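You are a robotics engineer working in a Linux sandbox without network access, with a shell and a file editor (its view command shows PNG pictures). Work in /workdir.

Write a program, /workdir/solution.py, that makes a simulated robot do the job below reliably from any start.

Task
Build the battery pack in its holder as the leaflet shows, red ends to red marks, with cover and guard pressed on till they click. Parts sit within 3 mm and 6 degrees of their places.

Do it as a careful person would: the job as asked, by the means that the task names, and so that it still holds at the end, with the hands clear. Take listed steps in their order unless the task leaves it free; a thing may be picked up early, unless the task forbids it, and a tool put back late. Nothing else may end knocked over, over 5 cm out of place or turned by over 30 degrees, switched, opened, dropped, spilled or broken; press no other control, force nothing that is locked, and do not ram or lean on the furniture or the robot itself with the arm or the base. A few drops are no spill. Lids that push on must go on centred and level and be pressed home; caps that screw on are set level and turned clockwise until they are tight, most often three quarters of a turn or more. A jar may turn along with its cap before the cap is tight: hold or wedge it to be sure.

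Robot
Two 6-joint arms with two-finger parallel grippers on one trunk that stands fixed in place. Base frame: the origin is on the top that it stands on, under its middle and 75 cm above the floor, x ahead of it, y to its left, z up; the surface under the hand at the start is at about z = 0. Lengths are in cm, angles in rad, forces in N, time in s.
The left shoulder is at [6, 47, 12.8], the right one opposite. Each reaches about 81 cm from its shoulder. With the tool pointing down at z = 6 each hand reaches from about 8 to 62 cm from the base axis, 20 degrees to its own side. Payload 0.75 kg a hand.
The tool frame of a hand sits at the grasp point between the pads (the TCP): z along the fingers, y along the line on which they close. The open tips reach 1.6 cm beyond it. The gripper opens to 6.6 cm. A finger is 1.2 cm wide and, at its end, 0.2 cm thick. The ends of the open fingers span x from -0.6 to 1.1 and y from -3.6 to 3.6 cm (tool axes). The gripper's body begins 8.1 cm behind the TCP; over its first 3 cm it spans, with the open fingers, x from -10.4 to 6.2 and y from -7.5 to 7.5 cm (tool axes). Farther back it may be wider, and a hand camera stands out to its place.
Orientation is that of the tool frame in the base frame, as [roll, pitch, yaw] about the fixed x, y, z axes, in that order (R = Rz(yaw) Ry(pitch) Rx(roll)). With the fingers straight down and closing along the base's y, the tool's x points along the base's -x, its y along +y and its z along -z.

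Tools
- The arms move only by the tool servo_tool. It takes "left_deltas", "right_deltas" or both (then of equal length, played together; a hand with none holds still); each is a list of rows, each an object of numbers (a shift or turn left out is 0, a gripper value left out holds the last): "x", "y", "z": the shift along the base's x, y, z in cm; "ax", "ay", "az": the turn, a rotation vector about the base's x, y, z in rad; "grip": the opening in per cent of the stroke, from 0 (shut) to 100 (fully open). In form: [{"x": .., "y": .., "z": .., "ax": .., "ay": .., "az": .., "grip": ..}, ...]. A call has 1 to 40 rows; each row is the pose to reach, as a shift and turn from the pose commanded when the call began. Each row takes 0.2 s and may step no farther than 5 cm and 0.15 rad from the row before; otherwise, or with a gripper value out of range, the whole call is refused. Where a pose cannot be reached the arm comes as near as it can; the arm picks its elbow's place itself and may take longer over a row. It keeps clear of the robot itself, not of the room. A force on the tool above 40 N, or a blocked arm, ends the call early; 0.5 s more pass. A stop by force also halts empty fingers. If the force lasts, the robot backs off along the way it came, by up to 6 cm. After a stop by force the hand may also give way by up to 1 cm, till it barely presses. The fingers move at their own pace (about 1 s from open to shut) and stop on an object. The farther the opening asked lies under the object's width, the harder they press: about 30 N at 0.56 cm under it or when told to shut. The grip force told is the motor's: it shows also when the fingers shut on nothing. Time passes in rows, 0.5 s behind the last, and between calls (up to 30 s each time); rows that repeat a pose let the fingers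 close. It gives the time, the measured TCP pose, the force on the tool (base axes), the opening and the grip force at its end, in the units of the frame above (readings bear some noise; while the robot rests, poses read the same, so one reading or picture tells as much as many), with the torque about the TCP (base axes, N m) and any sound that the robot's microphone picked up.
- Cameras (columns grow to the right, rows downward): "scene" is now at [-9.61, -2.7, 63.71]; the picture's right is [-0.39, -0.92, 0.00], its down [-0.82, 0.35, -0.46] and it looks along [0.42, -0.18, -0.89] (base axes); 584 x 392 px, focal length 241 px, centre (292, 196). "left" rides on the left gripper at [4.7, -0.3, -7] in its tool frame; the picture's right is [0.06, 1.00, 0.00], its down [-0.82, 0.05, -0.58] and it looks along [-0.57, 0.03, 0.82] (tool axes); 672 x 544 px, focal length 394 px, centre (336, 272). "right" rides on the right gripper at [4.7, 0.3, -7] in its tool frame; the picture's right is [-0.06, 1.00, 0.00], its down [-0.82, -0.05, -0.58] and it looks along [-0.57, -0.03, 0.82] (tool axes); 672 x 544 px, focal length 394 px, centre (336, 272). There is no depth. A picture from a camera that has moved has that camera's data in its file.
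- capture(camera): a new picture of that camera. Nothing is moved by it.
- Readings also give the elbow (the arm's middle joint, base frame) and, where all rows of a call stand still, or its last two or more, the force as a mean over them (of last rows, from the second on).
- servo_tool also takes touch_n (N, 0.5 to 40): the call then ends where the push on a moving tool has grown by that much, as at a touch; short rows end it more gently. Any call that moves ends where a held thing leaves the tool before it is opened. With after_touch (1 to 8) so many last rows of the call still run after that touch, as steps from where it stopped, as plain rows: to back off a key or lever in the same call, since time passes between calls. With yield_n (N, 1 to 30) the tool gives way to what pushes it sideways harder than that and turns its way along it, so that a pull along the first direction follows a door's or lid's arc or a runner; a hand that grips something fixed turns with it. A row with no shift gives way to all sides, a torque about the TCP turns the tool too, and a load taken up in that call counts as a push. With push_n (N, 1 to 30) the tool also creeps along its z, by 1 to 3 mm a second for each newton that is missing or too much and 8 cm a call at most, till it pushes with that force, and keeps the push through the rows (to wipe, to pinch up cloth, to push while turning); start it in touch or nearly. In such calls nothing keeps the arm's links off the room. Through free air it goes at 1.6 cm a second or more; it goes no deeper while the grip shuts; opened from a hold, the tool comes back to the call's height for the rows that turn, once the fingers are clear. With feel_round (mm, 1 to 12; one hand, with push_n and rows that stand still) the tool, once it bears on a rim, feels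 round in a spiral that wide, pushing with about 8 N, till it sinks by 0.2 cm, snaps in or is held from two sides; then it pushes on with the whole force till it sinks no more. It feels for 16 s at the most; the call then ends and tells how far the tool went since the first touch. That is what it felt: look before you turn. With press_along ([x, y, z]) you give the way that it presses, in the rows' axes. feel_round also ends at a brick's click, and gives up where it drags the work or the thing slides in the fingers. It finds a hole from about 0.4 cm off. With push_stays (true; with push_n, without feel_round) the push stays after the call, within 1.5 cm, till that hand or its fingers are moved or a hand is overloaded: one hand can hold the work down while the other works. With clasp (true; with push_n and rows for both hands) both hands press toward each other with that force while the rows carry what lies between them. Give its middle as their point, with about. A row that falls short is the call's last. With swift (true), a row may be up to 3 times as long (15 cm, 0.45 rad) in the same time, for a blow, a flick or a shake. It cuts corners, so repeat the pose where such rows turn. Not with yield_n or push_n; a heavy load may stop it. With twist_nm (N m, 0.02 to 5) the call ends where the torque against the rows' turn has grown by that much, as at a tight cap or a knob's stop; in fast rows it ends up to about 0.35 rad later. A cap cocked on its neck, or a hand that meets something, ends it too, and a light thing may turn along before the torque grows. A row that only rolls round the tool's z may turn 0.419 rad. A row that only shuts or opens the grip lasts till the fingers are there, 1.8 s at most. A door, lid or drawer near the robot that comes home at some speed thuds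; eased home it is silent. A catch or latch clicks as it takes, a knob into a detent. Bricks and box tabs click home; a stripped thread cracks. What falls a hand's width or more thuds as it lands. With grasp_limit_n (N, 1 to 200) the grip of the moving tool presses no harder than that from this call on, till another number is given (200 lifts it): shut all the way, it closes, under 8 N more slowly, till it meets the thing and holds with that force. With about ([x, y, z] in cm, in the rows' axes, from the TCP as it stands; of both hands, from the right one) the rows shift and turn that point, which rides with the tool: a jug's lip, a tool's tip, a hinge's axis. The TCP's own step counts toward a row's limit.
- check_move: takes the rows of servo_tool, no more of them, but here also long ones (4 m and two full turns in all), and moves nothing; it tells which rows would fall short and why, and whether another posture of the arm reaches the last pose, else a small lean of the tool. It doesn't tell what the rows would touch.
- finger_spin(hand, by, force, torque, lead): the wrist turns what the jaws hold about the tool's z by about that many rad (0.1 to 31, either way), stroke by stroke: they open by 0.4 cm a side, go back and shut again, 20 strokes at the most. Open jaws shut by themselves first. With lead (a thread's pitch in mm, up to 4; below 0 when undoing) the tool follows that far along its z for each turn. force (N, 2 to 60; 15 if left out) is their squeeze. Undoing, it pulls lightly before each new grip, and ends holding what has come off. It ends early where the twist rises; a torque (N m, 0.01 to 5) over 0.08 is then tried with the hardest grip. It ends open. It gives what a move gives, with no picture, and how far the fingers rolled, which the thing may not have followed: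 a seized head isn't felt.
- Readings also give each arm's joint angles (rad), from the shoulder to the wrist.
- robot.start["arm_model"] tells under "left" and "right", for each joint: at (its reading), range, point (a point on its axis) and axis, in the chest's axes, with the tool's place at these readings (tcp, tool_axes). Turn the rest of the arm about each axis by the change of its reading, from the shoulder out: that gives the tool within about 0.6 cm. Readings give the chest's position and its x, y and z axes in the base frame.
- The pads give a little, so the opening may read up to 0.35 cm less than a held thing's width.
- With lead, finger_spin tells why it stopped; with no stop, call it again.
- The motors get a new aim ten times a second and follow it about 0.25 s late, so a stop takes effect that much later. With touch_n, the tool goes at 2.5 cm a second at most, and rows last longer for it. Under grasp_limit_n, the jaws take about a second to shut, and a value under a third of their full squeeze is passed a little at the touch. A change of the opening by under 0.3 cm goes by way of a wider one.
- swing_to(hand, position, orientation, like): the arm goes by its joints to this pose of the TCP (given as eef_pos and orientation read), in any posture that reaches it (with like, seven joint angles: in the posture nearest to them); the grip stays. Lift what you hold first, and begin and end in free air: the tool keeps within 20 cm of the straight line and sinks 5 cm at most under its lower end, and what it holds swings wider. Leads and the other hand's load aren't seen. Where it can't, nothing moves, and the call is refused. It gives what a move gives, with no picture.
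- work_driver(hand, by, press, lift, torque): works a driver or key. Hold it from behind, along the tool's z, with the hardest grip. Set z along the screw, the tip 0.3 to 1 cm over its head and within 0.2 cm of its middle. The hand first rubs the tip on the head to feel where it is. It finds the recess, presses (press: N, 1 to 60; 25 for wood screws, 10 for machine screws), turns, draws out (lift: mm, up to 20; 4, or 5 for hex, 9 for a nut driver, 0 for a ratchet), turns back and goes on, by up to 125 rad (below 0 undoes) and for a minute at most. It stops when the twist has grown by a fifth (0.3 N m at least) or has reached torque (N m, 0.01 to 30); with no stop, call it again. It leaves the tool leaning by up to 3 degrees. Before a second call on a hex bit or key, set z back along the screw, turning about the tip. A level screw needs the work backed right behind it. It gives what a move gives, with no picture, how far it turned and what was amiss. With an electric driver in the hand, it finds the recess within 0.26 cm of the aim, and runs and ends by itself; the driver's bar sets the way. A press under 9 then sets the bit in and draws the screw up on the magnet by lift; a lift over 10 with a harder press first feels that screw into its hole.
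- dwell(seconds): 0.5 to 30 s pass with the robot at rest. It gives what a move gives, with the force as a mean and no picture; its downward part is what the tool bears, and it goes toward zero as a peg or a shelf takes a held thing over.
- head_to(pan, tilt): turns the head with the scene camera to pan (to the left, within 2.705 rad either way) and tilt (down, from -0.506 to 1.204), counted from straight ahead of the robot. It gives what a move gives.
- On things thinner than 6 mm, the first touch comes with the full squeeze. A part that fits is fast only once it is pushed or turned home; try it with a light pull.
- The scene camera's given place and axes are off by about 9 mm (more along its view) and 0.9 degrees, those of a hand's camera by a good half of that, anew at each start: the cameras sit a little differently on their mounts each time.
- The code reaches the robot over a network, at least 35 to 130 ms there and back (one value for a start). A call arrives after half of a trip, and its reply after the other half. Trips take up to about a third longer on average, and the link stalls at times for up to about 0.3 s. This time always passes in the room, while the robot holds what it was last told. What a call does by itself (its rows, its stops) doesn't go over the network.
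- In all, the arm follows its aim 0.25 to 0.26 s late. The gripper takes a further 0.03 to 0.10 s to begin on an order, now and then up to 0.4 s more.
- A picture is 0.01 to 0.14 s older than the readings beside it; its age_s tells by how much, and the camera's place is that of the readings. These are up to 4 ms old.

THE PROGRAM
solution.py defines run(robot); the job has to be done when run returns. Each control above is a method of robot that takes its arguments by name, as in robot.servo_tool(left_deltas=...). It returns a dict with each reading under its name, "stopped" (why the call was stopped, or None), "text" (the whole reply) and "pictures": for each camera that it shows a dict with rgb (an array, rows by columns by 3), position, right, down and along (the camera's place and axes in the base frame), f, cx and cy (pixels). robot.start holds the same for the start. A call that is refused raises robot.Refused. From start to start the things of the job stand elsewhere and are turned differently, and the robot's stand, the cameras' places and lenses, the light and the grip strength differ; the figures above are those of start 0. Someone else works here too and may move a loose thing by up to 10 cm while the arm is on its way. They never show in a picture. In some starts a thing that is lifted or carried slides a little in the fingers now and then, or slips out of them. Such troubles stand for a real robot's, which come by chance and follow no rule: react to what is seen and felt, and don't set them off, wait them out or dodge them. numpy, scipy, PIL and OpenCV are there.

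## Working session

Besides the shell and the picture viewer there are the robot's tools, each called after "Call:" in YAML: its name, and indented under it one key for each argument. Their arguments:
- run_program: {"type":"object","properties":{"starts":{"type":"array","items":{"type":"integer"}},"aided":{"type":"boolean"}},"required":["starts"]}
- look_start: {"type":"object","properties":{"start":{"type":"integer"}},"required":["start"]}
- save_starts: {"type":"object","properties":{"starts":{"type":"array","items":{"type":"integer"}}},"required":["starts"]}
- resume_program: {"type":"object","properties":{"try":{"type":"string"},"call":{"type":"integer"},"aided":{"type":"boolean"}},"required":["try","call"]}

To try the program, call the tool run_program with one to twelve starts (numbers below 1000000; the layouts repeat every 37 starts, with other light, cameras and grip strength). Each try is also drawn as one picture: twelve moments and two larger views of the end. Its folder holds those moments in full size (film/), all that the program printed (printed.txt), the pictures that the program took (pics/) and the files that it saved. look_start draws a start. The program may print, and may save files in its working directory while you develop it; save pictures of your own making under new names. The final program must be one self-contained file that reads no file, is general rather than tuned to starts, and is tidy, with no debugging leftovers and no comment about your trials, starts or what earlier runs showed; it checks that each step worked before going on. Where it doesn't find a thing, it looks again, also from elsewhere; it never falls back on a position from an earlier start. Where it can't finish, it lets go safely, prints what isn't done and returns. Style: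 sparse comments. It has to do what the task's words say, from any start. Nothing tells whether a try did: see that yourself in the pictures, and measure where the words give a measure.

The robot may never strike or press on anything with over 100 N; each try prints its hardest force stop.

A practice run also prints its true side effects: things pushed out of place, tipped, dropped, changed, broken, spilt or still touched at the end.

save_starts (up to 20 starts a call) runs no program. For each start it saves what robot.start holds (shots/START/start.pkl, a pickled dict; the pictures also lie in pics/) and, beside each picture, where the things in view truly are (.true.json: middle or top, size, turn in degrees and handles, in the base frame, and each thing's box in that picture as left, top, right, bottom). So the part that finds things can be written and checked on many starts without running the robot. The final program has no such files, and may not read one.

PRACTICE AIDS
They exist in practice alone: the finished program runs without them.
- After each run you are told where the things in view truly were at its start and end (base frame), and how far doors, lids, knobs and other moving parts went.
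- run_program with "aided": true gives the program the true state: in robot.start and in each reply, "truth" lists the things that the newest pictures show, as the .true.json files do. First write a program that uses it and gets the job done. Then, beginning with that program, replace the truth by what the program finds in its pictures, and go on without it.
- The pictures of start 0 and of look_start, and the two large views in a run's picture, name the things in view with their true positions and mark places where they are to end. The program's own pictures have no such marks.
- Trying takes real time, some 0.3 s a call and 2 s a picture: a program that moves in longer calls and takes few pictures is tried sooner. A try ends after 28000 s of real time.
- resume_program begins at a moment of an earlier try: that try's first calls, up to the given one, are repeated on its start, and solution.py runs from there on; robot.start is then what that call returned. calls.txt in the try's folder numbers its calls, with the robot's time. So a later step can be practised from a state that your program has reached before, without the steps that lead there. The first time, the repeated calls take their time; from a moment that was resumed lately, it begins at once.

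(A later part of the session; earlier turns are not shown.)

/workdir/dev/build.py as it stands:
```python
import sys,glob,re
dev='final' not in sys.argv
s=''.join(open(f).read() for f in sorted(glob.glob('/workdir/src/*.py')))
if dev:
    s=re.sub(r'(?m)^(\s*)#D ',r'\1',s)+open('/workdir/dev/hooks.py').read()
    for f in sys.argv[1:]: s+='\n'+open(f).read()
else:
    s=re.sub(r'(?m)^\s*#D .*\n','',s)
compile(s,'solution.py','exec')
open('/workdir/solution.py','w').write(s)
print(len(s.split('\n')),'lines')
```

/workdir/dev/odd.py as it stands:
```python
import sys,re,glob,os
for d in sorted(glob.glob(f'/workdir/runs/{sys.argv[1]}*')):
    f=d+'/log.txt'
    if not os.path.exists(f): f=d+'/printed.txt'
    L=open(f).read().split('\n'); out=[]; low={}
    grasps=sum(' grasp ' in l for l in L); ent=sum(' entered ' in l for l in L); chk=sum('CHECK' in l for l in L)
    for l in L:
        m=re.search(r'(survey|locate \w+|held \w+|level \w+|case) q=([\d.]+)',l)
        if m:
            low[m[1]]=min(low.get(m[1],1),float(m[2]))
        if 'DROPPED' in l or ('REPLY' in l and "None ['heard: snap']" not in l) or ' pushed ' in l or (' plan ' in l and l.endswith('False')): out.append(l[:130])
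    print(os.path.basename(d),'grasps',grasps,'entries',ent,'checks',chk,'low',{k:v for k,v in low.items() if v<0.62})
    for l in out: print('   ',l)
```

```bash
cd /workdir && cat src/c_vision.py; cat dev/hooks.py
```

```text
# ---------------------------------------------------------------- pictures

def ramp(v, zero, one):
    return np.clip((v - zero) / (one - zero), 0, 1)


def tone(colour):
    """Colour relative to the table's, with brightness counting a third, since shadows change it."""
    return colour - colour.mean(-1, keepdims=True) * (2 / 3)


def table_colour(pixels, known):
    """The lit table's colour among these pixels; known is its colour in an earlier picture, if any."""
    r, g, b = pixels.T
    if known is None:
        like, known = (g > 0.7 * r) & (g < 1.02 * r) & (b > 0.4 * r) & (b < 0.8 * r), PAINT[TABLE]
    else:
        like = norm(unit(pixels / known) - unit(np.ones(3))) < 0.035
    like &= (r > 80) & (r < 253)
    if like.sum() < 600:
        return known
    return np.median(pixels[like & (r >= np.percentile(r[like], 40))], axis=0)


class View:
    """A picture with its camera pose; blind marks the pixels that show the hand's own fingers."""

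    def __init__(self, picture, table=None):
        rgb = np.asarray(picture['rgb'], np.float32)
        self.f, self.centre = picture['f'], np.array([picture['cx'], picture['cy']]) - 0.5
        self.pose = shift(*picture['position'])
        axes = np.column_stack([picture[k] for k in ('right', 'down', 'along')])
        self.pose[:3, :3] = Rotation.from_matrix(axes).as_matrix()
        self.blind = self.backdrop = np.zeros(rgb.shape[:2], np.uint8)
        smooth = cv2.GaussianBlur(rgb, (0, 0), 0.7)
        self.table = table_colour(smooth[::4, ::4].reshape(-1, 3), table)
        self.relative = smooth / self.table.astype(np.float32)
        self.tones = tone(self.relative)

    def likeness(self):
        """For each paint, how much each pixel looks like it, from 0 to 1."""
        r, g, b = np.moveaxis(self.relative, 2, 0)
        light = (r + g + b) / 3
        blue, red, yellow = (b - r) / (b + r + 0.1), (r - g) / (r + g + 0.1), (g - b) / (g + b + 0.1)
        neutral = ramp(np.abs(red), 0.2, 0.1)
        greenish = ramp(red, -0.07, -0.14) * ramp(g, 0.15, 0.3)
        maps = {WHITE: neutral * ramp(blue, 0.025, 0.06) * ramp(light, 0.35, 0.5),
                BLACK: neutral * ramp(light, 0.5, 0.35),
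                RED: ramp(red, 0.12, 0.26) * ramp(yellow, 0.3, 0.2),
                TEAL: greenish * ramp(yellow, 0.01, -0.03),
                GREEN: greenish * ramp(yellow, -0.06, -0.025),
                YELLOW: ramp(yellow, 0.2, 0.35) * ramp(np.abs(red), 0.3, 0.2)}
        return {paint: np.where(self.blind, 0.5, m).astype(np.float32) for paint, m in maps.items()}

    def between_fingers(self):
        """The same view for a thing that shows in front of the fingers."""
        view = copy.copy(self)
        view.blind, view.backdrop = self.backdrop, self.blind
        return view

    def pixels(self, in_camera):
        return in_camera[..., :2] / np.maximum(in_camera[..., 2:], 1e-3) * self.f + self.centre

    def project(self, points):
        return self.pixels(apply(inv(self.pose), points))

    def sees(self, uv, margin=2):
        h, w = self.blind.shape
        u, v = np.round(np.clip(uv, -1, 9999)).astype(int).T
        inside = (u >= margin) & (u < w - margin) & (v >= margin) & (v < h - margin)
        return inside & (self.blind[np.clip(v, 0, h - 1), np.clip(u, 0, w - 1)] == 0)

    def sample(self, layer, uv):
        uv = uv.astype(np.float32)
        return cv2.remap(layer, uv[..., 0], uv[..., 1], cv2.INTER_LINEAR, borderMode=cv2.BORDER_REPLICATE)

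    def from_above(self, layer, plane, step, size, unseen):
        """The layer resampled on a square grid in the xy plane of the given frame."""
        T = inv(self.pose) @ plane
        K = np.array([[self.f, 0, self.centre[0]], [0, self.f, self.centre[1]], [0, 0, 1]])
        return cv2.warpPerspective(layer, K @ (T[:3, [0, 1, 3]] * [step, step, 1]), (size, size),
                                   flags=cv2.WARP_INVERSE_MAP | cv2.INTER_LINEAR, borderValue=unseen)

    def expect(self, scene, uv):
        """Depth, paint and tone that the scene, a list of (model, pose), gives at these pixels."""
        rays = np.column_stack([(uv - self.centre) / self.f, np.ones(len(uv))])
        finger = self.sample(self.backdrop, uv[None])[0] > 0 if len(uv) else np.zeros(0, bool)
        depth, paint, up = np.full(len(uv), np.inf), np.where(finger, BLACK, TABLE), np.ones(len(uv))
        for i, (model, pose) in enumerate(scene):
            T = inv(pose) @ self.pose
            d, p, n = model.cast(T[:3, 3], rays @ T[:3, :3].T)
            nearer = (d < depth) & ~(finger & (i > 0))
            depth[nearer], paint[nearer], up[nearer] = d[nearer], p[nearer], n[nearer] @ pose[2, :3]
        shade = 0.62 + 0.38 * np.clip(up, 0, 1)
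        return depth, paint, tone(PAINT[paint] * shade[:, None] / PAINT[TABLE])


def peak_offsets(score, rise, s):
    """Per row, the place of the best score refined on the rise, and that rise."""
    score[:, 1:-1] *= (rise[:, 1:-1] >= rise[:, 2:]) & (rise[:, 1:-1] >= rise[:, :-2])
    best, rows = score[:, 1:-1].argmax(1) + 1, np.arange(len(score))
    a, b, c = rise[rows, best - 1], rise[rows, best], rise[rows, best + 1]
    offset = s[best] + 0.25 * np.clip((c - a) / np.maximum(2 * b - a - c, 1e-6), -1, 1)
    return offset, b * (score[rows, best] > 0)


class Outline:
    """Points of a rigid thing that are matched to edges in a picture, each along its normal there."""
    view = points = normal = target = weight = None

    def misses(self, T):
        return (self.view.pixels(apply(T, self.points)) * self.normal).sum(1) - self.target

    def slopes(self, T):
        """Derivative of the misses by a small motion of the thing in its own frame."""
        p = apply(T, self.points)
        g = np.column_stack([self.normal, -(self.normal * p[:, :2]).sum(1) / p[:, 2]]) * self.view.f / p[:, 2:]
        g = g @ T[:3, :3]
        return np.column_stack([g, np.cross(self.points, g)])


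class Edges(Outline):
    """The edges of a model that should show in a view, matched within reach pixels."""

    def __init__(self, view, model, pose, others, reach):
        self.view = view
        T = inv(view.pose) @ pose
        sharp, exact = model.outline(inv(T)[:3, 3])
        p = apply(T, sharp)
        uv = view.pixels(p)
        along = view.pixels(p + 0.01 * model.tangent @ T[:3, :3].T) - uv
        normal = unit(along)[:, ::-1] * [1, -1]
        index = np.flatnonzero((p[:, 2] > 1) & (norm(along) * p[:, 2] > 0.002 * view.f)
                               & view.sees(uv + 3 * normal) & view.sees(uv - 3 * normal))
        probes = uv[index, None] + np.array([-2.5, -0.4, 0.4, 2.5])[:, None] * normal[index, None]
        depth, paint, colour = view.expect([(model, pose), *others], probes.reshape(-1, 2))
        depth, paint, sides = depth.reshape(-1, 4), paint.reshape(-1, 4), colour.reshape(-1, 4, 3)[:, 1:3]
        shown = np.abs(depth[:, 1:3].min(1) - p[index, 2]) < 0.12 + 0.5 * np.abs(model.radius[index])
        clean = (paint[:, 0] == paint[:, 1]) & (paint[:, 2] == paint[:, 3])
        crisp = (paint[:, 1] != paint[:, 2]) | (model.bevel[index] < 0.11)
        keep = shown & clean & crisp & (norm(sides[:, 1] - sides[:, 0]) > 0.07)
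        self.points, self.normal = exact[index[keep]], normal[index[keep]]
        self.target, self.weight = np.zeros(keep.sum()), np.zeros(keep.sum())
        if keep.any():
            self.match(view.pixels(apply(T, self.points)), sides[keep], reach)

    def match(self, uv, sides, reach):
        view, step = self.view, sides[:, 1] - sides[:, 0]
        s = np.arange(-reach - 3, reach + 3.1, 0.5)
        line = uv[:, None] + s[:, None] * self.normal[:, None]
        across = self.normal[:, None, ::-1] * [1, -1]
        tones = sum(view.sample(view.tones, line + k * across) for k in (-1.2, 0, 1.2)) / 3
        rise = ((tones[:, 7:-5] - tones[:, 5:-7]) * unit(step)[:, None]).sum(2)
        alike = (unit(tones[:, 10:-2] - tones[:, 2:-10]) * unit(step)[:, None]).sum(2) > 0.45
        wrong = norm(tones[:, 1:-11] - sides[:, :1]) + norm(tones[:, 11:-1] - sides[:, 1:])
        score = np.sqrt(np.maximum(rise, 0)) * np.exp(-(wrong / 0.5) ** 2 - 0.7 * (s[6:-6] / reach) ** 2) * alike
        score *= view.sees(line[:, 6:-6].reshape(-1, 2)).reshape(score.shape)
        offset, strength = peak_offsets(score, rise, s[6:-6])
        self.target = (uv * self.normal).sum(1) + offset
        self.weight = (strength > 0.06 * norm(step)) * np.clip(strength / 0.04, 0, 1) ** 2


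FINGER = np.array([(-2.168, 0.566, -4.0), (-0.113, 0.0, 1.6), (0.856, 0.0, 1.64), (0.856, 0.18, 1.64), (1.595, 1.746, -2.0)])


def finger_outlines(opening):
    return [(FINGER + [0, opening / 2, 0]) * [1, side, 1] for side in (-1, 1)]


class FingerEdges(Outline):
    """The silhouettes of the hand's own fingers; T is the tool's pose in the camera."""

    def __init__(self, view, T, opening, reach):
        self.view = view
        points, ahead = [], []
        for side, corners in zip((-1, 1), finger_outlines(opening)):
            for a, count in ((0, 30), (1, 10), (3, 30)):
                run = corners[a + 1] - corners[a]
                points.append(corners[a] + np.linspace(0.06, 0.94, count)[:, None] * run)
                ahead.append(points[-1] + 0.01 * side * run)
        self.points = np.vstack(points)
        uv = view.pixels(apply(T, self.points))
        self.normal = unit(view.pixels(apply(T, np.vstack(ahead))) - uv)[:, ::-1] * [1, -1]
        s = np.arange(-reach - 3, reach + 3.1, 0.5)
        light = view.sample(view.relative, uv[:, None] + s[:, None] * self.normal[:, None]).mean(2)
        rise = light[:, 7:-5] - light[:, 5:-7]
        offset, strength = peak_offsets(rise * (light[:, :-12] < 0.45) * (light[:, 12:] > 0.6), rise, s[6:-6])
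        self.target = (uv * self.normal).sum(1) + offset
        self.weight = 1.0 * ((strength > 0.1) & view.sees(uv, 8))


def hide_fingers(view, T, opening):
    view.blind = view.blind.copy()
    for corners in finger_outlines(opening):
        uv = view.pixels(apply(T, corners))
        inner, outer = uv[0] + 600 * unit(uv[0] - uv[1]), uv[4] + 600 * unit(uv[4] - uv[3])
        cv2.fillPoly(view.blind, [np.round(np.vstack([inner, uv, outer])).astype(np.int32)], 1)
    view.blind = cv2.dilate(view.blind, np.ones((5, 5), np.uint8))


def adjust(outlines, T, prior, stiffness, reach):
    """Moves the pose T onto the matched edges, held toward the prior; gives it and what the edges tell of it."""
    weight = np.concatenate([o.weight for o in outlines])
    for _ in range(4):
        miss = np.concatenate([o.misses(T) for o in outlines])
        slope = np.vstack([o.slopes(T) for o in outlines])
        w = weight / (1 + (miss / (0.3 * reach)) ** 2) ** 2 / max(1.0, 0.3 * reach) ** 2
        told = (slope.T * w) @ slope
        T = T @ to_pose(-np.linalg.solve(told + stiffness, (slope.T * w) @ miss + stiffness @ to_vector(inv(prior) @ T)))
    return T, told


def spread(*sigma):
    return np.diag(1 / np.square(sigma))


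Fit = namedtuple('Fit', 'pose quality count told')


def fit(view, model, pose, stiffness, others=(), reaches=(12, 7, 4, 2.5), prior=None):
    """The pose of a model in a view; quality is the share of its expected edges that are really there."""
    prior = inv(view.pose) @ (pose if prior is None else prior)
    for reach in reaches:
        edges = Edges(view, model, pose, others, reach)
        T, told = adjust([edges], inv(view.pose) @ pose, prior, stiffness, reach)
        pose = view.pose @ T
    hits = (np.abs(edges.misses(T)) < 1.2) & (edges.weight > 0)
    return Fit(pose, hits.sum() / (len(hits) + 4), len(hits), told)


def spot(view, kind, centre, radius, base=0.0, step=0.3):
    """Poses round centre where the colours look like this kind of thing lying at height base, best first."""
    maps, size, found = view.likeness(), int(2 * radius / step), []
    for yaw in np.arange(0, kind.period - 0.01, PI / 24):
        corner = flat(*centre, yaw, base) @ shift(-radius, -radius)
        score = 1.0
        for paint, wanted, x, y, z in kind.patches:
            (x0, x1), (y0, y1) = span(x), span(y)
            layer = view.from_above(maps[paint], corner @ shift((x0 + x1) / 2, (y0 + y1) / 2, z), step, size, 0.5)
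            share = cv2.blur(layer, (int((x1 - x0) / step) | 1, int((y1 - y0) / step) | 1))
            score = score * (share if wanted else 1 - 0.75 * share)
        peaks = (score > kind.least) & (score == cv2.dilate(score, np.ones((7, 7), np.uint8)))
        found += [(score[j, i], corner @ shift(i * step, j * step)) for j, i in zip(*np.nonzero(peaks))]
    poses = []
    for _, pose in sorted(found, key=lambda f: -f[0])[:2000]:
        if all(np.any(np.abs(apply(inv(p), pose[:3, 3])[:2]) > 1.5 * kind.model.half[:2]) for p in poses):
            poses.append(pose)
    return poses


import pickle as _pk, time as _time
from PIL import Image as _Image
np.set_printoptions(linewidth=200, suppress=True, precision=2)
DEG = np.array([1, 1, 1, 57.3, 57.3, 57.3])
_S = {'n': 0, 'job': None, 'k': 0}


def log(*a):
    j = _S['job']
    with open('log.txt', 'a') as f:
        print(f"{j.link.reply['time'] if j else 0:6.1f}", *a, file=f)


def dev_start(job):
    _S['job'] = job


def dev_view(arm, view):
    _S['n'] += 1
    view.n = _S['n']
    view.arm = arm
    _pk.dump(dict(rgb=np.clip(view.relative * view.table, 0, 255).astype('u1'), raw=_S.get('raw'), pose=view.pose, table=view.table, blind=np.packbits(view.blind),
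                  name=arm and arm.name, mount=arm and arm.mount, case=arm and arm.case(), opening=arm and arm.opening(),
                  held=arm and arm.load and arm.load.held, solids=_S['job'].pack.solids) if False else
             dict(raw=_S.get('raw'), pose=view.pose, table=view.table, name=arm and arm.name, mount=arm and arm.mount, case=arm and arm.case(), opening=arm and arm.opening(),
                  held=arm and arm.load and arm.load.held, solids=_S['job'].pack.solids), open(f"v{view.n:03d}.pk", 'wb'))


_picture = Link.picture


def _pic(self, camera):
    p = _picture(self, camera)
    _S['raw'] = dict(p)
    return p


Link.picture = _pic


def dev_fit(what, view, model, found, others=(), ref=None):
    _S['k'] += 1
    e = Edges(view, model, found.pose, others, 2.5)
    im = (255 * np.clip(view.relative * view.table / 255, 0, 1) ** 0.7).astype('u1')
    T = inv(view.pose) @ found.pose
    if len(e.points):
        for q, m, w in zip(view.pixels(apply(T, e.points)), e.misses(T), e.weight):
            cv2.circle(im, tuple(int(x) for x in np.round(q)), 1, (0, 255, 0) if w > 0 and abs(m) < 1.2 else (0, 60, 255), -1)
    name = f"f{view.n:03d}_{_S['k']:03d}_{what.replace(' ', '_')}.jpg"
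    _Image.fromarray(im[::-1, ::-1]).save(name, quality=88)
    log(f'{what} q={found.quality:.2f} n={found.count}', name[:8], 'at', found.pose[:3, 3], 'd', None if ref is None else to_vector(inv(ref) @ found.pose) * DEG)


def dev_peek(job, arm, seat):
    view = arm.look()
    part = arm.load
    case = fit(view, job.pack, arm.case(), spread(0.2, 0.2, 0.2, 0.008, 0.008, 0.008), [(part.kind.model, arm.tool() @ part.held)], (10, 6, 3.5, 2.5)).pose
    view = view.between_fingers() if part.kind in (CELL, CLAMP, GUARD) else view
    f = fit(view, part.kind.model, arm.tool() @ part.held, spread(.3, .3, .3, .1, .02, .05), [(job.pack, case)])
    dev_fit('peek ' + part.kind.name, view, part.kind.model, f, [(job.pack, case)], case @ seat)


def dev_done(job, kind):
    log('DONE', kind.name)


def dev_servo(link, arguments):
    keep = {k: v for k, v in link.reply.items() if k != 'pictures'}
    with open('servo.pk', 'ab') as f:
        _pk.dump((arguments, keep), f)
```

```bash
cd /workdir && python3 dev/build.py && mkdir -p tmp/src_022 && cp src/*.py tmp/src_022/
```

```text
1489 lines
```

Call:
run_program:
  starts: [58,59,61,63,65,66,67,68,70,71,72,64]

```text
start 58: the program ran to its end; ended at 575 s after 467 calls; force stops 0; side effects: none; picture: runs/022_start58/film.png
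truly, at the start (base frame, cm): battery cell middle [25.6, 32.6, 1.7], turned -57.0 degrees; battery cell middle [28.1, 28.7, 1.7], turned -57.0 degrees; battery cell middle [30.6, 24.9, 1.7], turned -57.0 degrees; battery cell middle [33.1, 21.0, 1.7], turned -57.0 degrees; battery cell middle [35.6, 17.2, 1.7], turned -57.0 degrees; cell clamp middle [38.0, -6.5, 0.5], turned -101.0 degrees; circuit board middle [21.2, -18.9, 1.0], turned 180.0 degrees; pack cover middle [34.0, -34.5, 2.8], turned -62.0 degrees; terminal guard middle [18.4, -35.1, 0.8], turned 136.0 degrees; cell cradle middle [30.6, 24.9, 0.6], turned -57.0 degrees; battery pack leaflet middle [58.3, 22.6, 13.3], turned -103.0 degrees; lower pack case middle [27.0, -4.0, 3.3], turned -90.0 degrees; stereo camera leaflet middle [59.1, -28.0, 13.3], turned 90.0 degrees
truly, at the end (base frame, cm): battery cell middle [26.9, -4.0, 2.9], turned 90.0 degrees; battery cell middle [26.9, -1.8, 2.9], turned -90.0 degrees; battery cell middle [26.9, -6.3, 2.9], turned 90.0 degrees; battery cell middle [27.0, 0.5, 2.9], turned 90.0 degrees; battery cell middle [27.0, -8.4, 2.9], turned -90.0 degrees; cell clamp middle [27.0, -3.9, 4.3], turned 90.0 degrees; circuit board middle [27.0, -4.0, 5.8], turned -90.0 degrees; pack cover middle [27.0, -4.0, 4.8], turned -90.0 degrees; terminal guard middle [27.0, -4.0, 7.1], turned -90.0 degrees; cell cradle middle [30.4, 25.1, 0.6], turned -57.0 degrees; stereo camera leaflet middle [59.1, -28.0, 13.3], turned 90.0 degrees; battery pack leaflet middle [58.3, 22.6, 13.3], turned -103.0 degrees

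start 59: the program ran to its end; ended at 654 s after 520 calls; force stops 0; side effects: none; picture: runs/022_start59/film.png
truly, at the start (base frame, cm): battery cell middle [11.8, 27.6, 1.7], turned -72.0 degrees; battery cell middle [13.2, 23.2, 1.7], turned -72.0 degrees; battery cell middle [14.6, 18.8, 1.7], turned -72.0 degrees; battery cell middle [16.0, 14.5, 1.7], turned -72.0 degrees; battery cell middle [17.4, 10.1, 1.7], turned -72.0 degrees; cell clamp middle [37.8, 30.3, 0.5], turned 133.0 degrees; circuit board middle [10.3, -8.0, 1.0], turned -104.0 degrees; pack cover middle [27.2, -34.1, 2.8], turned 31.0 degrees; terminal guard middle [5.5, -24.1, 0.8], turned 14.0 degrees; lower pack case middle [27.0, -4.0, 3.3], turned -90.0 degrees; battery pack leaflet middle [58.6, 21.7, 13.3], turned -91.0 degrees; cell cradle middle [14.6, 18.9, 0.6], turned -72.0 degrees; stereo camera leaflet middle [59.1, -28.0, 13.3], turned 90.0 degrees
truly, at the end (base frame, cm): battery cell middle [27.0, -4.0, 2.9], turned 89.0 degrees; battery cell middle [27.1, -1.8, 2.9], turned -90.0 degrees; battery cell middle [27.0, -6.3, 2.9], turned 90.0 degrees; battery cell middle [27.0, 0.4, 2.9], turned 90.0 degrees; battery cell middle [27.1, -8.5, 2.9], turned -90.0 degrees; cell clamp middle [27.1, -4.0, 4.3], turned 90.0 degrees; circuit board middle [27.0, -4.0, 5.8], turned -90.0 degrees; pack cover middle [27.0, -4.0, 4.8], turned -90.0 degrees; terminal guard middle [27.0, -4.0, 7.1], turned -90.0 degrees; cell cradle middle [14.5, 19.2, 0.6], turned -72.0 degrees; stereo camera leaflet middle [59.1, -28.0, 13.3], turned 90.0 degrees; battery pack leaflet middle [58.6, 21.7, 13.3], turned -91.0 degrees

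start 61: the program ran to its end; ended at 581 s after 471 calls; force stops 0; side effects: none; picture: runs/022_start61/film.png
truly, at the start (base frame, cm): battery cell middle [26.0, 40.2, 1.7], turned -115.0 degrees; battery cell middle [24.0, 36.1, 1.7], turned -115.0 degrees; battery cell middle [22.0, 31.9, 1.7], turned -115.0 degrees; battery cell middle [20.1, 27.7, 1.7], turned -115.0 degrees; battery cell middle [18.1, 23.6, 1.7], turned -115.0 degrees; cell clamp middle [36.4, 33.1, 0.5], turned -94.0 degrees; circuit board middle [10.9, -21.4, 1.0], turned -12.0 degrees; pack cover middle [32.1, -29.5, 2.8], turned -102.0 degrees; terminal guard middle [38.9, -0.7, 0.8], turned 117.0 degrees; cell cradle middle [22.1, 32.0, 0.6], turned -115.0 degrees; battery pack leaflet middle [53.1, 29.6, 13.3], turned -89.0 degrees; stereo camera leaflet middle [59.1, -18.0, 13.3], turned 90.0 degrees; desktop computer plug middle [8.8, -71.0, 7.5], turned 90.0 degrees
truly, at the end (base frame, cm): pack cover middle [27.0, 6.0, 4.8], turned 90.0 degrees; terminal guard middle [27.0, 6.0, 7.1], turned 90.0 degrees; cell cradle middle [22.0, 31.8, 0.6], turned -115.0 degrees; desktop computer plug middle [8.8, -71.0, 7.5], turned 90.0 degrees; battery pack leaflet middle [53.1, 29.6, 13.3], turned -89.0 degrees; lower pack case middle [27.0, 6.0, 3.3], turned -90.0 degrees

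start 63: the program ran to its end; ended at 645 s after 508 calls; force stops 0; side effects: none; picture: runs/022_start63/film.png
truly, at the start (base frame, cm): battery cell middle [24.2, 39.4, 1.7], turned -67.0 degrees; battery cell middle [25.9, 35.1, 1.7], turned -67.0 degrees; battery cell middle [27.7, 30.9, 1.7], turned -67.0 degrees; battery cell middle [29.5, 26.6, 1.7], turned -67.0 degrees; battery cell middle [31.2, 22.4, 1.7], turned -67.0 degrees; cell clamp middle [9.2, 31.0, 0.5], turned 143.0 degrees; circuit board middle [5.8, -20.3, 1.0], turned -130.0 degrees; pack cover middle [32.7, -18.4, 2.8], turned 154.0 degrees; terminal guard middle [26.7, -28.9, 0.8], turned -171.0 degrees; battery pack leaflet middle [52.1, 34.1, 13.3], turned -81.0 degrees; cell cradle middle [27.7, 30.9, 0.6], turned -67.0 degrees; stereo camera leaflet middle [54.1, -18.0, 13.3], turned 90.0 degrees; lower pack case middle [22.0, 6.0, 3.3], turned -90.0 degrees
truly, at the end (base frame, cm): battery cell middle [22.1, 6.1, 2.9], turned 90.0 degrees; battery cell middle [22.0, 8.2, 2.9], turned -90.0 degrees; battery cell middle [22.1, 3.9, 2.9], turned 90.0 degrees; battery cell middle [22.0, 10.5, 2.9], turned 90.0 degrees; battery cell middle [22.1, 1.6, 2.9], turned 90.0 degrees; cell clamp middle [22.0, 6.1, 4.3], turned 90.0 degrees; pack cover middle [22.0, 6.1, 4.8], turned 90.0 degrees; terminal guard middle [22.0, 6.1, 7.1], turned -90.0 degrees; cell cradle middle [27.7, 30.9, 0.6], turned -68.0 degrees; battery pack leaflet middle [52.1, 34.1, 13.3], turned -81.0 degrees; stereo camera leaflet middle [54.1, -18.0, 13.3], turned 90.0 degrees; lower pack case middle [22.0, 6.1, 3.3], turned -90.0 degrees

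start 65: the program ran to its end; ended at 87 s after 45 calls; force stops 0; side effects: none; picture: runs/022_start65/film.png
truly, at the start (base frame, cm): battery cell middle [7.0, 25.4, 1.7], turned -67.0 degrees; battery cell middle [8.8, 21.2, 1.7], turned -67.0 degrees; battery cell middle [10.6, 17.0, 1.7], turned -67.0 degrees; battery cell middle [12.5, 12.7, 1.7], turned -67.0 degrees; battery cell middle [14.3, 8.5, 1.7], turned -67.0 degrees; cell clamp middle [22.3, 24.7, 0.5], turned 77.0 degrees; circuit board middle [17.9, -14.0, 1.0], turned -5.0 degrees; pack cover middle [25.2, -33.3, 2.8], turned 91.0 degrees; terminal guard middle [40.3, -21.2, 0.8], turned 117.0 degrees; lower pack case middle [27.0, 1.0, 3.3], turned -90.0 degrees; stereo camera leaflet middle [59.1, -23.0, 13.3], turned 90.0 degrees; cell cradle middle [10.6, 17.0, 0.6], turned -67.0 degrees; battery pack leaflet middle [56.7, 27.1, 13.3], turned -77.0 degrees
truly, at the end (base frame, cm): battery cell middle [7.0, 25.4, 1.7], turned -67.0 degrees; battery cell middle [8.8, 21.2, 1.7], turned -67.0 degrees; battery cell middle [10.6, 17.0, 1.7], turned -67.0 degrees; battery cell middle [12.5, 12.7, 1.7], turned -67.0 degrees; battery cell middle [14.3, 8.5, 1.7], turned -67.0 degrees; cell clamp middle [22.3, 24.7, 0.5], turned 77.0 degrees; circuit board middle [17.9, -14.0, 1.0], turned -5.0 degrees; pack cover middle [25.2, -33.3, 2.8], turned 91.0 degrees; terminal guard middle [40.3, -21.2, 0.8], turned 117.0 degrees; cell cradle middle [10.6, 17.0, 0.6], turned -67.0 degrees; battery pack leaflet middle [56.7, 27.1, 13.3], turned -77.0 degrees; stereo camera leaflet middle [59.1, -23.0, 13.3], turned 90.0 degrees
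Not finished: the red marks are not to be seen. In place: nothing.

start 66: the program ran to its end; ended at 593 s after 478 calls; force stops 0; side effects: none; picture: runs/022_start66/film.png
truly, at the start (base frame, cm): battery cell middle [20.6, 41.4, 1.7], turned -98.0 degrees; battery cell middle [20.0, 36.8, 1.7], turned -98.0 degrees; battery cell middle [19.3, 32.3, 1.7], turned -98.0 degrees; battery cell middle [18.6, 27.7, 1.7], turned -98.0 degrees; battery cell middle [18.0, 23.2, 1.7], turned -98.0 degrees; cell clamp middle [33.9, 22.7, 0.5], turned -179.0 degrees; circuit board middle [8.7, -25.9, 1.0], turned 87.0 degrees; pack cover middle [35.5, -27.6, 2.8], turned -34.0 degrees; terminal guard middle [18.3, -7.3, 0.8], turned -147.0 degrees; cell cradle middle [19.3, 32.3, 0.6], turned -98.0 degrees; battery pack leaflet middle [56.8, 35.3, 13.3], turned -84.0 degrees; stereo camera leaflet middle [59.1, -18.0, 13.3], turned 90.0 degrees
truly, at the end (base frame, cm): pack cover middle [27.0, 6.0, 4.8], turned 90.0 degrees; terminal guard middle [27.0, 6.0, 7.1], turned 89.0 degrees; cell cradle middle [19.2, 32.4, 0.6], turned -98.0 degrees; desktop computer plug middle [8.8, -71.0, 7.5], turned 90.0 degrees; battery pack leaflet middle [56.8, 35.3, 13.3], turned -84.0 degrees; lower pack case middle [27.0, 6.0, 3.3], turned -90.0 degrees

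start 67: the program ran to its end; ended at 593 s after 467 calls; force stops 0; side effects: none; picture: runs/022_start67/film.png
truly, at the start (base frame, cm): battery cell middle [7.1, 26.9, 1.7], turned -66.0 degrees; battery cell middle [8.9, 22.7, 1.7], turned -66.0 degrees; battery cell middle [10.8, 18.5, 1.7], turned -66.0 degrees; battery cell middle [12.7, 14.3, 1.7], turned -66.0 degrees; battery cell middle [14.6, 10.1, 1.7], turned -66.0 degrees; cell clamp middle [25.5, 29.1, 0.5], turned -61.0 degrees; circuit board middle [21.3, -18.5, 1.0], turned 28.0 degrees; pack cover middle [40.3, -8.3, 2.8], turned 93.0 degrees; terminal guard middle [32.1, -39.9, 0.8], turned 4.0 degrees; lower pack case middle [27.0, 6.0, 3.3], turned -90.0 degrees; battery pack leaflet middle [56.5, 28.9, 13.3], turned -84.0 degrees; cell cradle middle [10.8, 18.5, 0.6], turned -66.0 degrees; stereo camera leaflet middle [59.1, -18.0, 13.3], turned 90.0 degrees
truly, at the end (base frame, cm): battery cell middle [26.9, 6.0, 2.9], turned 90.0 degrees; battery cell middle [27.0, 8.2, 2.9], turned -90.0 degrees; battery cell middle [27.0, 3.8, 2.9], turned 90.0 degrees; battery cell middle [27.0, 10.5, 2.9], turned 90.0 degrees; battery cell middle [27.1, 1.5, 2.9], turned -90.0 degrees; cell clamp middle [27.0, 6.0, 4.3], turned -90.0 degrees; circuit board middle [27.1, 6.0, 5.8], turned -90.0 degrees; pack cover middle [27.0, 6.0, 4.8], turned 90.0 degrees; terminal guard middle [27.0, 6.0, 7.1], turned -90.0 degrees; desktop computer plug middle [8.8, -71.0, 7.5], turned 90.0 degrees; cell cradle middle [10.7, 18.7, 0.6], turned -66.0 degrees; battery pack leaflet middle [56.5, 28.9, 13.3], turned -84.0 degrees; lower pack case middle [27.0, 6.0, 3.3], turned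 -90.0 degrees

start 68: the program ran to its end; ended at 691 s after 549 calls; force stops 0; side effects: none; picture: runs/022_start68/film.png
truly, at the start (base frame, cm): battery cell middle [24.4, 36.7, 1.7], turned -60.0 degrees; battery cell middle [26.6, 32.7, 1.7], turned -60.0 degrees; battery cell middle [28.9, 28.7, 1.7], turned -60.0 degrees; battery cell middle [31.2, 24.7, 1.7], turned -60.0 degrees; battery cell middle [33.5, 20.7, 1.7], turned -60.0 degrees; cell clamp middle [16.4, 32.7, 0.5], turned 97.0 degrees; circuit board middle [20.2, -20.7, 1.0], turned -173.0 degrees; pack cover middle [37.4, -25.3, 2.8], turned -70.0 degrees; terminal guard middle [3.0, -21.0, 0.8], turned -156.0 degrees; battery pack leaflet middle [51.2, 30.1, 13.3], turned -88.0 degrees; lower pack case middle [27.0, 1.0, 3.3], turned -90.0 degrees; cell cradle middle [28.9, 28.8, 0.6], turned -60.0 degrees; stereo camera leaflet middle [59.1, -23.0, 13.3], turned 90.0 degrees; lens rack middle [78.0, 28.0, 0.8], turned 90.0 degrees
truly, at the end (base frame, cm): battery cell middle [26.9, 1.1, 2.9], turned 90.0 degrees; battery cell middle [27.0, 3.3, 2.9], turned -90.0 degrees; battery cell middle [27.1, -1.2, 2.9], turned 90.0 degrees; battery cell middle [26.9, 5.5, 2.9], turned 90.0 degrees; battery cell middle [27.1, -3.4, 2.9], turned -90.0 degrees; cell clamp middle [27.0, 1.1, 4.3], turned 90.0 degrees; circuit board middle [27.0, 1.0, 5.8], turned -90.0 degrees; pack cover middle [27.0, 1.0, 4.8], turned -90.0 degrees; terminal guard middle [27.0, 1.0, 7.1], turned 90.0 degrees; cell cradle middle [28.8, 28.9, 0.6], turned -60.0 degrees; battery pack leaflet middle [51.2, 30.1, 13.3], turned -88.0 degrees; stereo camera leaflet middle [59.1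, -23.0, 13.3], turned 90.0 degrees

start 70: the program ran to its end; ended at 610 s after 464 calls; force stops 0; side effects: none; picture: runs/022_start70/film.png
truly, at the start (base frame, cm): battery cell middle [22.1, 29.4, 1.7], turned -101.0 degrees; battery cell middle [21.3, 24.8, 1.7], turned -101.0 degrees; battery cell middle [20.4, 20.3, 1.7], turned -101.0 degrees; battery cell middle [19.6, 15.8, 1.7], turned -101.0 degrees; battery cell middle [18.7, 11.3, 1.7], turned -101.0 degrees; cell clamp middle [35.7, 30.1, 0.5], turned 133.0 degrees; circuit board middle [2.8, -22.4, 1.0], turned 100.0 degrees; pack cover middle [31.3, -32.5, 2.8], turned -52.0 degrees; terminal guard middle [13.3, -12.4, 0.8], turned 23.0 degrees; lower pack case middle [27.0, -4.0, 3.3], turned -90.0 degrees; battery pack leaflet middle [56.0, 24.1, 13.3], turned -89.0 degrees; cell cradle middle [20.4, 20.4, 0.6], turned -101.0 degrees; stereo camera leaflet middle [59.1, -28.0, 13.3], turned 90.0 degrees
truly, at the end (base frame, cm): battery cell middle [26.9, -3.9, 2.9], turned 90.0 degrees; battery cell middle [27.0, -1.8, 2.9], turned -90.0 degrees; battery cell middle [26.9, -6.2, 2.9], turned 90.0 degrees; battery cell middle [26.9, 0.5, 2.9], turned 90.0 degrees; battery cell middle [27.0, -8.5, 2.9], turned -90.0 degrees; cell clamp middle [27.0, -4.0, 4.3], turned 90.0 degrees; pack cover middle [27.0, -4.0, 4.8], turned -90.0 degrees; terminal guard middle [27.0, -4.0, 7.1], turned -90.0 degrees; cell cradle middle [20.4, 20.6, 0.6], turned -101.0 degrees; battery pack leaflet middle [56.0, 24.1, 13.3], turned -89.0 degrees; stereo camera leaflet middle [59.1, -28.0, 13.3], turned 90.0 degrees; lower pack case middle [27.0, -4.0, 3.3], turned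 -90.0 degrees

start 71: the program ran to its end; ended at 601 s after 469 calls; force stops 0; side effects: none; picture: runs/022_start71/film.png
truly, at the start (base frame, cm): battery cell middle [24.0, 32.9, 1.7], turned -68.0 degrees; battery cell middle [25.7, 28.6, 1.7], turned -68.0 degrees; battery cell middle [27.4, 24.4, 1.7], turned -68.0 degrees; battery cell middle [29.1, 20.1, 1.7], turned -68.0 degrees; battery cell middle [30.8, 15.8, 1.7], turned -68.0 degrees; cell clamp middle [5.5, 27.5, 0.5], turned -67.0 degrees; circuit board middle [41.2, -20.5, 1.0], turned -108.0 degrees; pack cover middle [24.6, -26.7, 2.8], turned -99.0 degrees; terminal guard middle [35.6, -42.9, 0.8], turned -50.0 degrees; lower pack case middle [27.0, -4.0, 3.3], turned -90.0 degrees; cell cradle middle [27.4, 24.4, 0.6], turned -68.0 degrees; battery pack leaflet middle [53.1, 26.6, 13.3], turned -79.0 degrees; stereo camera leaflet middle [59.1, -28.0, 13.3], turned 90.0 degrees
truly, at the end (base frame, cm): battery cell middle [27.0, -4.0, 2.9], turned 90.0 degrees; battery cell middle [26.9, -1.7, 2.9], turned -90.0 degrees; battery cell middle [26.9, -6.2, 2.9], turned 90.0 degrees; battery cell middle [27.1, 0.4, 2.9], turned 90.0 degrees; battery cell middle [27.1, -8.4, 2.9], turned -90.0 degrees; cell clamp middle [27.0, -4.0, 4.3], turned 90.0 degrees; circuit board middle [27.0, -4.0, 5.8], turned -90.0 degrees; pack cover middle [27.0, -4.0, 4.8], turned 90.0 degrees; terminal guard middle [27.0, -4.0, 7.1], turned -89.0 degrees; cell cradle middle [27.2, 24.6, 0.6], turned -68.0 degrees; battery pack leaflet middle [53.1, 26.6, 13.3], turned -79.0 degrees; stereo camera leaflet middle [59.1, -28.0, 13.3], turned 90.0 degrees

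start 72: the program ran to its end; ended at 589 s after 476 calls; force stops 0; side effects: none; picture: runs/022_start72/film.png
truly, at the start (base frame, cm): battery cell middle [21.0, 36.2, 1.7], turned -103.0 degrees; battery cell middle [19.9, 31.7, 1.7], turned -103.0 degrees; battery cell middle [18.9, 27.3, 1.7], turned -103.0 degrees; battery cell middle [17.8, 22.8, 1.7], turned -103.0 degrees; battery cell middle [16.8, 18.3, 1.7], turned -103.0 degrees; cell clamp middle [41.3, 18.6, 0.5], turned 55.0 degrees; circuit board middle [12.7, -11.9, 1.0], turned 152.0 degrees; pack cover middle [33.3, -18.4, 2.8], turned 50.0 degrees; terminal guard middle [10.4, -29.1, 0.8], turned -110.0 degrees; lower pack case middle [27.0, 6.0, 3.3], turned -90.0 degrees; cell cradle middle [18.9, 27.3, 0.6], turned -103.0 degrees; battery pack leaflet middle [59.6, 29.3, 13.3], turned -89.0 degrees; stereo camera leaflet middle [59.1, -18.0, 13.3], turned 90.0 degrees
truly, at the end (base frame, cm): battery cell middle [27.0, 6.0, 2.9], turned 90.0 degrees; battery cell middle [27.1, 8.2, 2.9], turned -90.0 degrees; battery cell middle [27.0, 3.7, 2.9], turned 90.0 degrees; battery cell middle [27.0, 10.5, 2.9], turned 90.0 degrees; battery cell middle [27.1, 1.5, 2.9], turned -90.0 degrees; cell clamp middle [27.1, 5.9, 4.3], turned -90.0 degrees; circuit board middle [27.1, 6.0, 5.8], turned -90.0 degrees; pack cover middle [27.1, 6.0, 4.8], turned -90.0 degrees; terminal guard middle [27.1, 6.0, 7.1], turned 90.0 degrees; cell cradle middle [18.8, 27.4, 0.6], turned -103.0 degrees; desktop computer plug middle [8.8, -71.0, 7.5], turned 90.0 degrees; battery pack leaflet middle [59.6, 29.3, 13.3], turned -89.0 degrees; lower pack case middle [27.1, 6.0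, 3.3], turned -90.0 degrees

start 64: the program ran to its end; ended at 712 s after 559 calls; force stops 0; side effects: none; picture: runs/022_start64/film.png
truly, at the start (base frame, cm): battery cell middle [13.7, 36.2, 1.7], turned -86.0 degrees; battery cell middle [14.0, 31.6, 1.7], turned -86.0 degrees; battery cell middle [14.3, 27.0, 1.7], turned -86.0 degrees; battery cell middle [14.6, 22.4, 1.7], turned -86.0 degrees; battery cell middle [14.8, 17.8, 1.7], turned -86.0 degrees; cell clamp middle [27.1, 26.6, 0.5], turned 76.0 degrees; circuit board middle [14.0, -33.7, 1.0], turned -157.0 degrees; pack cover middle [32.8, -26.2, 2.8], turned -16.0 degrees; terminal guard middle [33.3, -37.1, 0.8], turned 98.0 degrees; lower pack case middle [27.0, 1.0, 3.3], turned -90.0 degrees; cell cradle middle [14.3, 27.1, 0.6], turned -86.0 degrees; battery pack leaflet middle [58.5, 28.3, 13.3], turned -94.0 degrees; stereo camera leaflet middle [59.1, -23.0, 13.3], turned 90.0 degrees
truly, at the end (base frame, cm): battery cell middle [27.1, 1.0, 2.9], turned 90.0 degrees; battery cell middle [27.0, 3.2, 2.9], turned -90.0 degrees; battery cell middle [27.0, -1.2, 2.9], turned 90.0 degrees; battery cell middle [26.9, 5.3, 2.9], turned 90.0 degrees; battery cell middle [27.1, -3.5, 2.9], turned -90.0 degrees; cell clamp middle [27.0, 0.9, 4.3], turned -90.0 degrees; pack cover middle [27.0, 0.9, 4.8], turned -90.0 degrees; terminal guard middle [27.0, 0.9, 7.1], turned -90.0 degrees; cell cradle middle [14.3, 27.4, 0.6], turned -86.0 degrees; desktop computer plug middle [8.8, -76.0, 7.5], turned 90.0 degrees; battery pack leaflet middle [58.5, 28.3, 13.3], turned -94.0 degrees; stereo camera leaflet middle [59.1, -23.0, 13.3], turned 90.0 degrees
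```

```bash
cd /workdir && python3 dev/odd.py 022; for r in runs/02[012]*; do echo -n "$(basename $r) "; grep -h votes $r/log.txt $r/printed.txt 2>/dev/null | cut -c1-50 | head -1; done; echo; cat runs/022_start65/log.txt | cut -c1-160; ls runs/022_start65
```

```text
022_start58 grasps 9 entries 4 checks 0 low {'held cell': 0.61, 'case': 0.17}
022_start59 grasps 9 entries 6 checks 0 low {'held cell': 0.61, 'case': 0.0, 'held board': 0.59}
022_start61 grasps 9 entries 4 checks 0 low {'survey': 0.04, 'case': 0.0}
022_start63 grasps 11 entries 4 checks 0 low {'survey': 0.07, 'case': 0.0}
     101.9 REPLY stopped in row 10 (left hand): the held thing left the tool; the commanded pose is now the measured one []
     101.9 DROPPED cell [23.24 10.74 11.25] stopped in row 10 (left hand): the held thing left the tool; the commanded pose is now the
     187.5 DROPPED cell [30.18 27.26  5.21] None
022_start64 grasps 11 entries 4 checks 8 low {'level cell': 0.25}
022_start65 grasps 0 entries 0 checks 0 low {'survey': 0.01}
022_start66 grasps 10 entries 4 checks 0 low {'survey': 0.02, 'case': 0.0}
     190.8 REPLY stopped in row 3 (left hand): the held thing left the tool; the commanded pose is now the measured one []
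     190.8 DROPPED cell [17.65 32.63  7.47] stopped in row 3 (left hand): the held thing left the tool; the commanded pose is now the 
022_start67 grasps 9 entries 4 checks 0 low {'survey': 0.06, 'held cell': 0.58, 'case': 0.0}
022_start68 grasps 10 entries 7 checks 0 low {'survey': 0.11, 'locate board': 0.0}
     101.2 DROPPED cell [31.8  20.28  5.11] None
022_start70 grasps 9 entries 4 checks 0 low {'survey': 0.22, 'held cell': 0.61, 'case': 0.59, 'held board': 0.55}
022_start71 grasps 9 entries 4 checks 0 low {'held cell': 0.59, 'case': 0.0}
022_start72 grasps 9 entries 4 checks 0 low {'survey': 0.07, 'held cell': 0.57, 'case': 0.0}
020_start41   78.4 votes [ 16. -15.  16. -15.  15.] parts [('c
020_start42   80.4 votes [ 15. -16.  16. -16.  13.] parts [('c
020_start44   84.4 votes [ 15. -16.  16. -15.  15.] parts [('c
020_start47   81.2 votes [ 16. -16.  16. -16.  15.] parts [('c
020_start53   80.2 votes [ 16. -16.  16. -15.  15.] parts [('c
020_start55   75.7 votes [ 15. -16.  16. -15.  15.] parts [('c
020_start62   80.9 votes [ 16. -15.  16. -14.  14.] parts [('c
020_start69   81.2 votes [ 15. -14.  16. -14.  15.] parts [('c
021_start37   77.7 votes [ 16. -15.  16. -15.  14.] parts [('c
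021_start39   80.1 votes [ 14. -15.  16. -16.  15.] parts [('c
021_start40   78.7 votes [ 14. -15.  16. -15.  13.] parts [('c
021_start45   84.8 votes [ 14. -16.  16. -16.  16.] parts [('c
021_start46   78.7 votes [ 15. -15.  16. -15.  13.] parts [('c
021_start48   78.2 votes [ 15. -16.  16. -15.  13.] parts [('c
021_start49   82.5 votes [ 16. -16.  16. -15.  15.] parts [('c
021_start50   77.4 votes [ 15. -15.  16. -15.  15.] parts [('c
021_start51   79.5 votes [ 14. -14.  16. -14.  15.] parts [('c
021_start54   78.4 votes [ 13. -15.  16. -15.  13.] parts [('c
021_start56   77.3 votes [ 15. -15.  16. -15.  16.] parts [('c
021_start57   78.1 votes [ 16. -15.  16. -15.  14.] parts [('c
022_start58   77.2 votes [ 13. -15.  16. -15.  15.] parts [('c
022_start59   80.4 votes [ 14. -15.  16. -15.  15.] parts [('c
022_start61   81.5 votes [ 13. -16.  16. -14.  15.] parts [('c
022_start63   80.5 votes [ 16. -14.  16. -14.  15.] parts [('c
022_start64   80.1 votes [ 15. -13.  16. -15.  15.] parts [('c
022_start65 022_start66   77.0 votes [ 14. -14.  16. -15.  14.] parts [('c
022_start67   81.1 votes [ 15. -15.  16. -15.  14.] parts [('c
022_start68   82.9 votes [ 15. -15.  16. -15.  14.] parts [('c
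022_start70   83.8 votes [ 16. -16.  16. -12.  13.] parts [('c
022_start71   77.1 votes [ 14. -14.  16. -15.  15.] parts [('c
022_start72   83.8 votes [ 11. -16.  16. -14.  16.] parts [('c

   0.0 left fingers [115, 115, 115] of 140 [-0.62  0.14 -1.49 -0.06 -0.13 -0.23]
   0.0 right fingers [122, 122, 122] of 140 [ 0.19  0.68 -0.58 -0.29 -0.22 -0.44]
  17.6 right fingers [240, 240, 240] of 280 [ 0.21  0.68 -0.58 -0.29 -0.31 -0.45]
  17.6 survey q=0.45 n=509 f002_001 at [26.12  3.65  0.42] d None
  17.6 survey q=0.01 n=694 f002_002 at [44.41 -2.74 -1.78] d None
  17.6 survey q=0.75 n=496 f002_003 at [26.2   0.73  0.41] d None
  17.6   calib right chi 29.4 local [ 0.01 -0.    0.02  0.25  0.14 -0.25] dq [  3.14   0.19   0.05  -1.25  -0.94 -13.77] case [23.26  1.49]
  24.6 right fingers [365, 365, 365] of 420 [ 0.22  0.67 -0.57 -0.31 -0.36 -0.46]
  24.6 survey q=0.83 n=403 f003_004 at [23.84  2.45  0.25] d None
  24.6   calib right chi 30.5 local [-0.05 -0.06 -0.03  0.19  0.68 -0.55] dq [ 3.38 -0.07  0.76 -2.85 -1.06 -4.57] case [23.81  1.69]
  35.0 right fingers [486, 486, 486] of 560 [ 0.22  0.67 -0.57 -0.31 -0.38 -0.46]
  35.0 survey q=0.66 n=410 f004_005 at [23.83  2.28  0.18] d None
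  35.0   calib right chi 30.8 local [ 0.01 -0.03 -0.02 -0.33  0.32 -0.17] dq [ 3.47  0.03  0.76 -4.03 -0.81 -1.  ] case [24.06  1.57]
  41.3 right fingers [586, 588, 587] of 700 [ 0.22  0.67 -0.57 -0.31 -0.39 -0.47]
  41.3 survey q=0.78 n=625 f005_006 at [24.07  1.6   0.12] d None
  41.3   calib right chi 31.1 local [ 0.03 -0.02  0.04  0.53 -0.01  0.  ] dq [ 3.5  -0.17  0.55 -3.66 -0.79  0.87] case [24.01  1.81]
  58.3 left fingers [242, 242, 243] of 280 [-0.61  0.13 -1.49 -0.09 -0.19 -0.24]
  58.3 survey q=0.82 n=375 f006_007 at [27.85  2.98 -0.38] d None
  58.3 survey q=0.82 n=375 f006_008 at [27.85  2.98 -0.38] d None
  58.3 survey q=0.82 n=375 f006_009 at [27.85  2.99 -0.38] d None
  58.3   calib left chi 29.2 local [ 0.   -0.01  0.01  0.44 -0.2   0.37] dq [-3.43 -0.11 -0.24 -2.76 -2.23 13.29] case [23.3  -1.41]
  64.3 left fingers [365, 367, 366] of 420 [-0.61  0.14 -1.49 -0.08 -0.21 -0.25]
  64.3 survey q=0.76 n=654 f007_010 at [23.84 -0.68 -0.06] d None
  64.3   calib left chi 29.8 local [-0.    0.03  0.02  0.15 -0.31  0.24] dq [-3.64 -0.1  -0.03 -1.32 -2.97  5.8 ] case [23.77 -1.05]
  73.4 left fingers [478, 479, 478] of 560 [-0.6   0.13 -1.49 -0.08 -0.24 -0.26]
  73.4 survey q=0.82 n=672 f008_011 at [23.63 -0.79  0.06] d None
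  73.4   calib left chi 29.9 local [-0.02  0.    0.03  0.19  0.05  0.16] dq [-3.66  0.01 -0.1  -1.12 -3.51  4.58] case [23.81 -1.22]
  79.7 left fingers [608, 610, 610] of 700 [-0.6   0.13 -1.49 -0.09 -0.24 -0.26]
  79.7 survey q=0.77 n=598 f009_012 at [23.82 -1.11 -0.13] d None
  79.7   calib left chi 30.0 local [-0.01  0.01 -0.03  0.1   0.05  0.01] dq [-3.67 -0.09  0.14 -1.45 -3.53  4.42] case [23.7  -1.12]
calls.txt
f002_001_survey.jpg
f002_002_survey.jpg
f002_003_survey.jpg
f003_004_survey.jpg
f004_005_survey.jpg
f005_006_survey.jpg
f006_007_survey.jpg
f006_008_survey.jpg
f006_009_survey.jpg
f007_010_survey.jpg
f008_011_survey.jpg
f009_012_survey.jpg
film
film.png
log.txt
pics
printed.txt
servo.pk
solution.py
v001.pk
v002.pk
v003.pk
v004.pk
v005.pk
v006.pk
v007.pk
v008.pk
v009.pk
```

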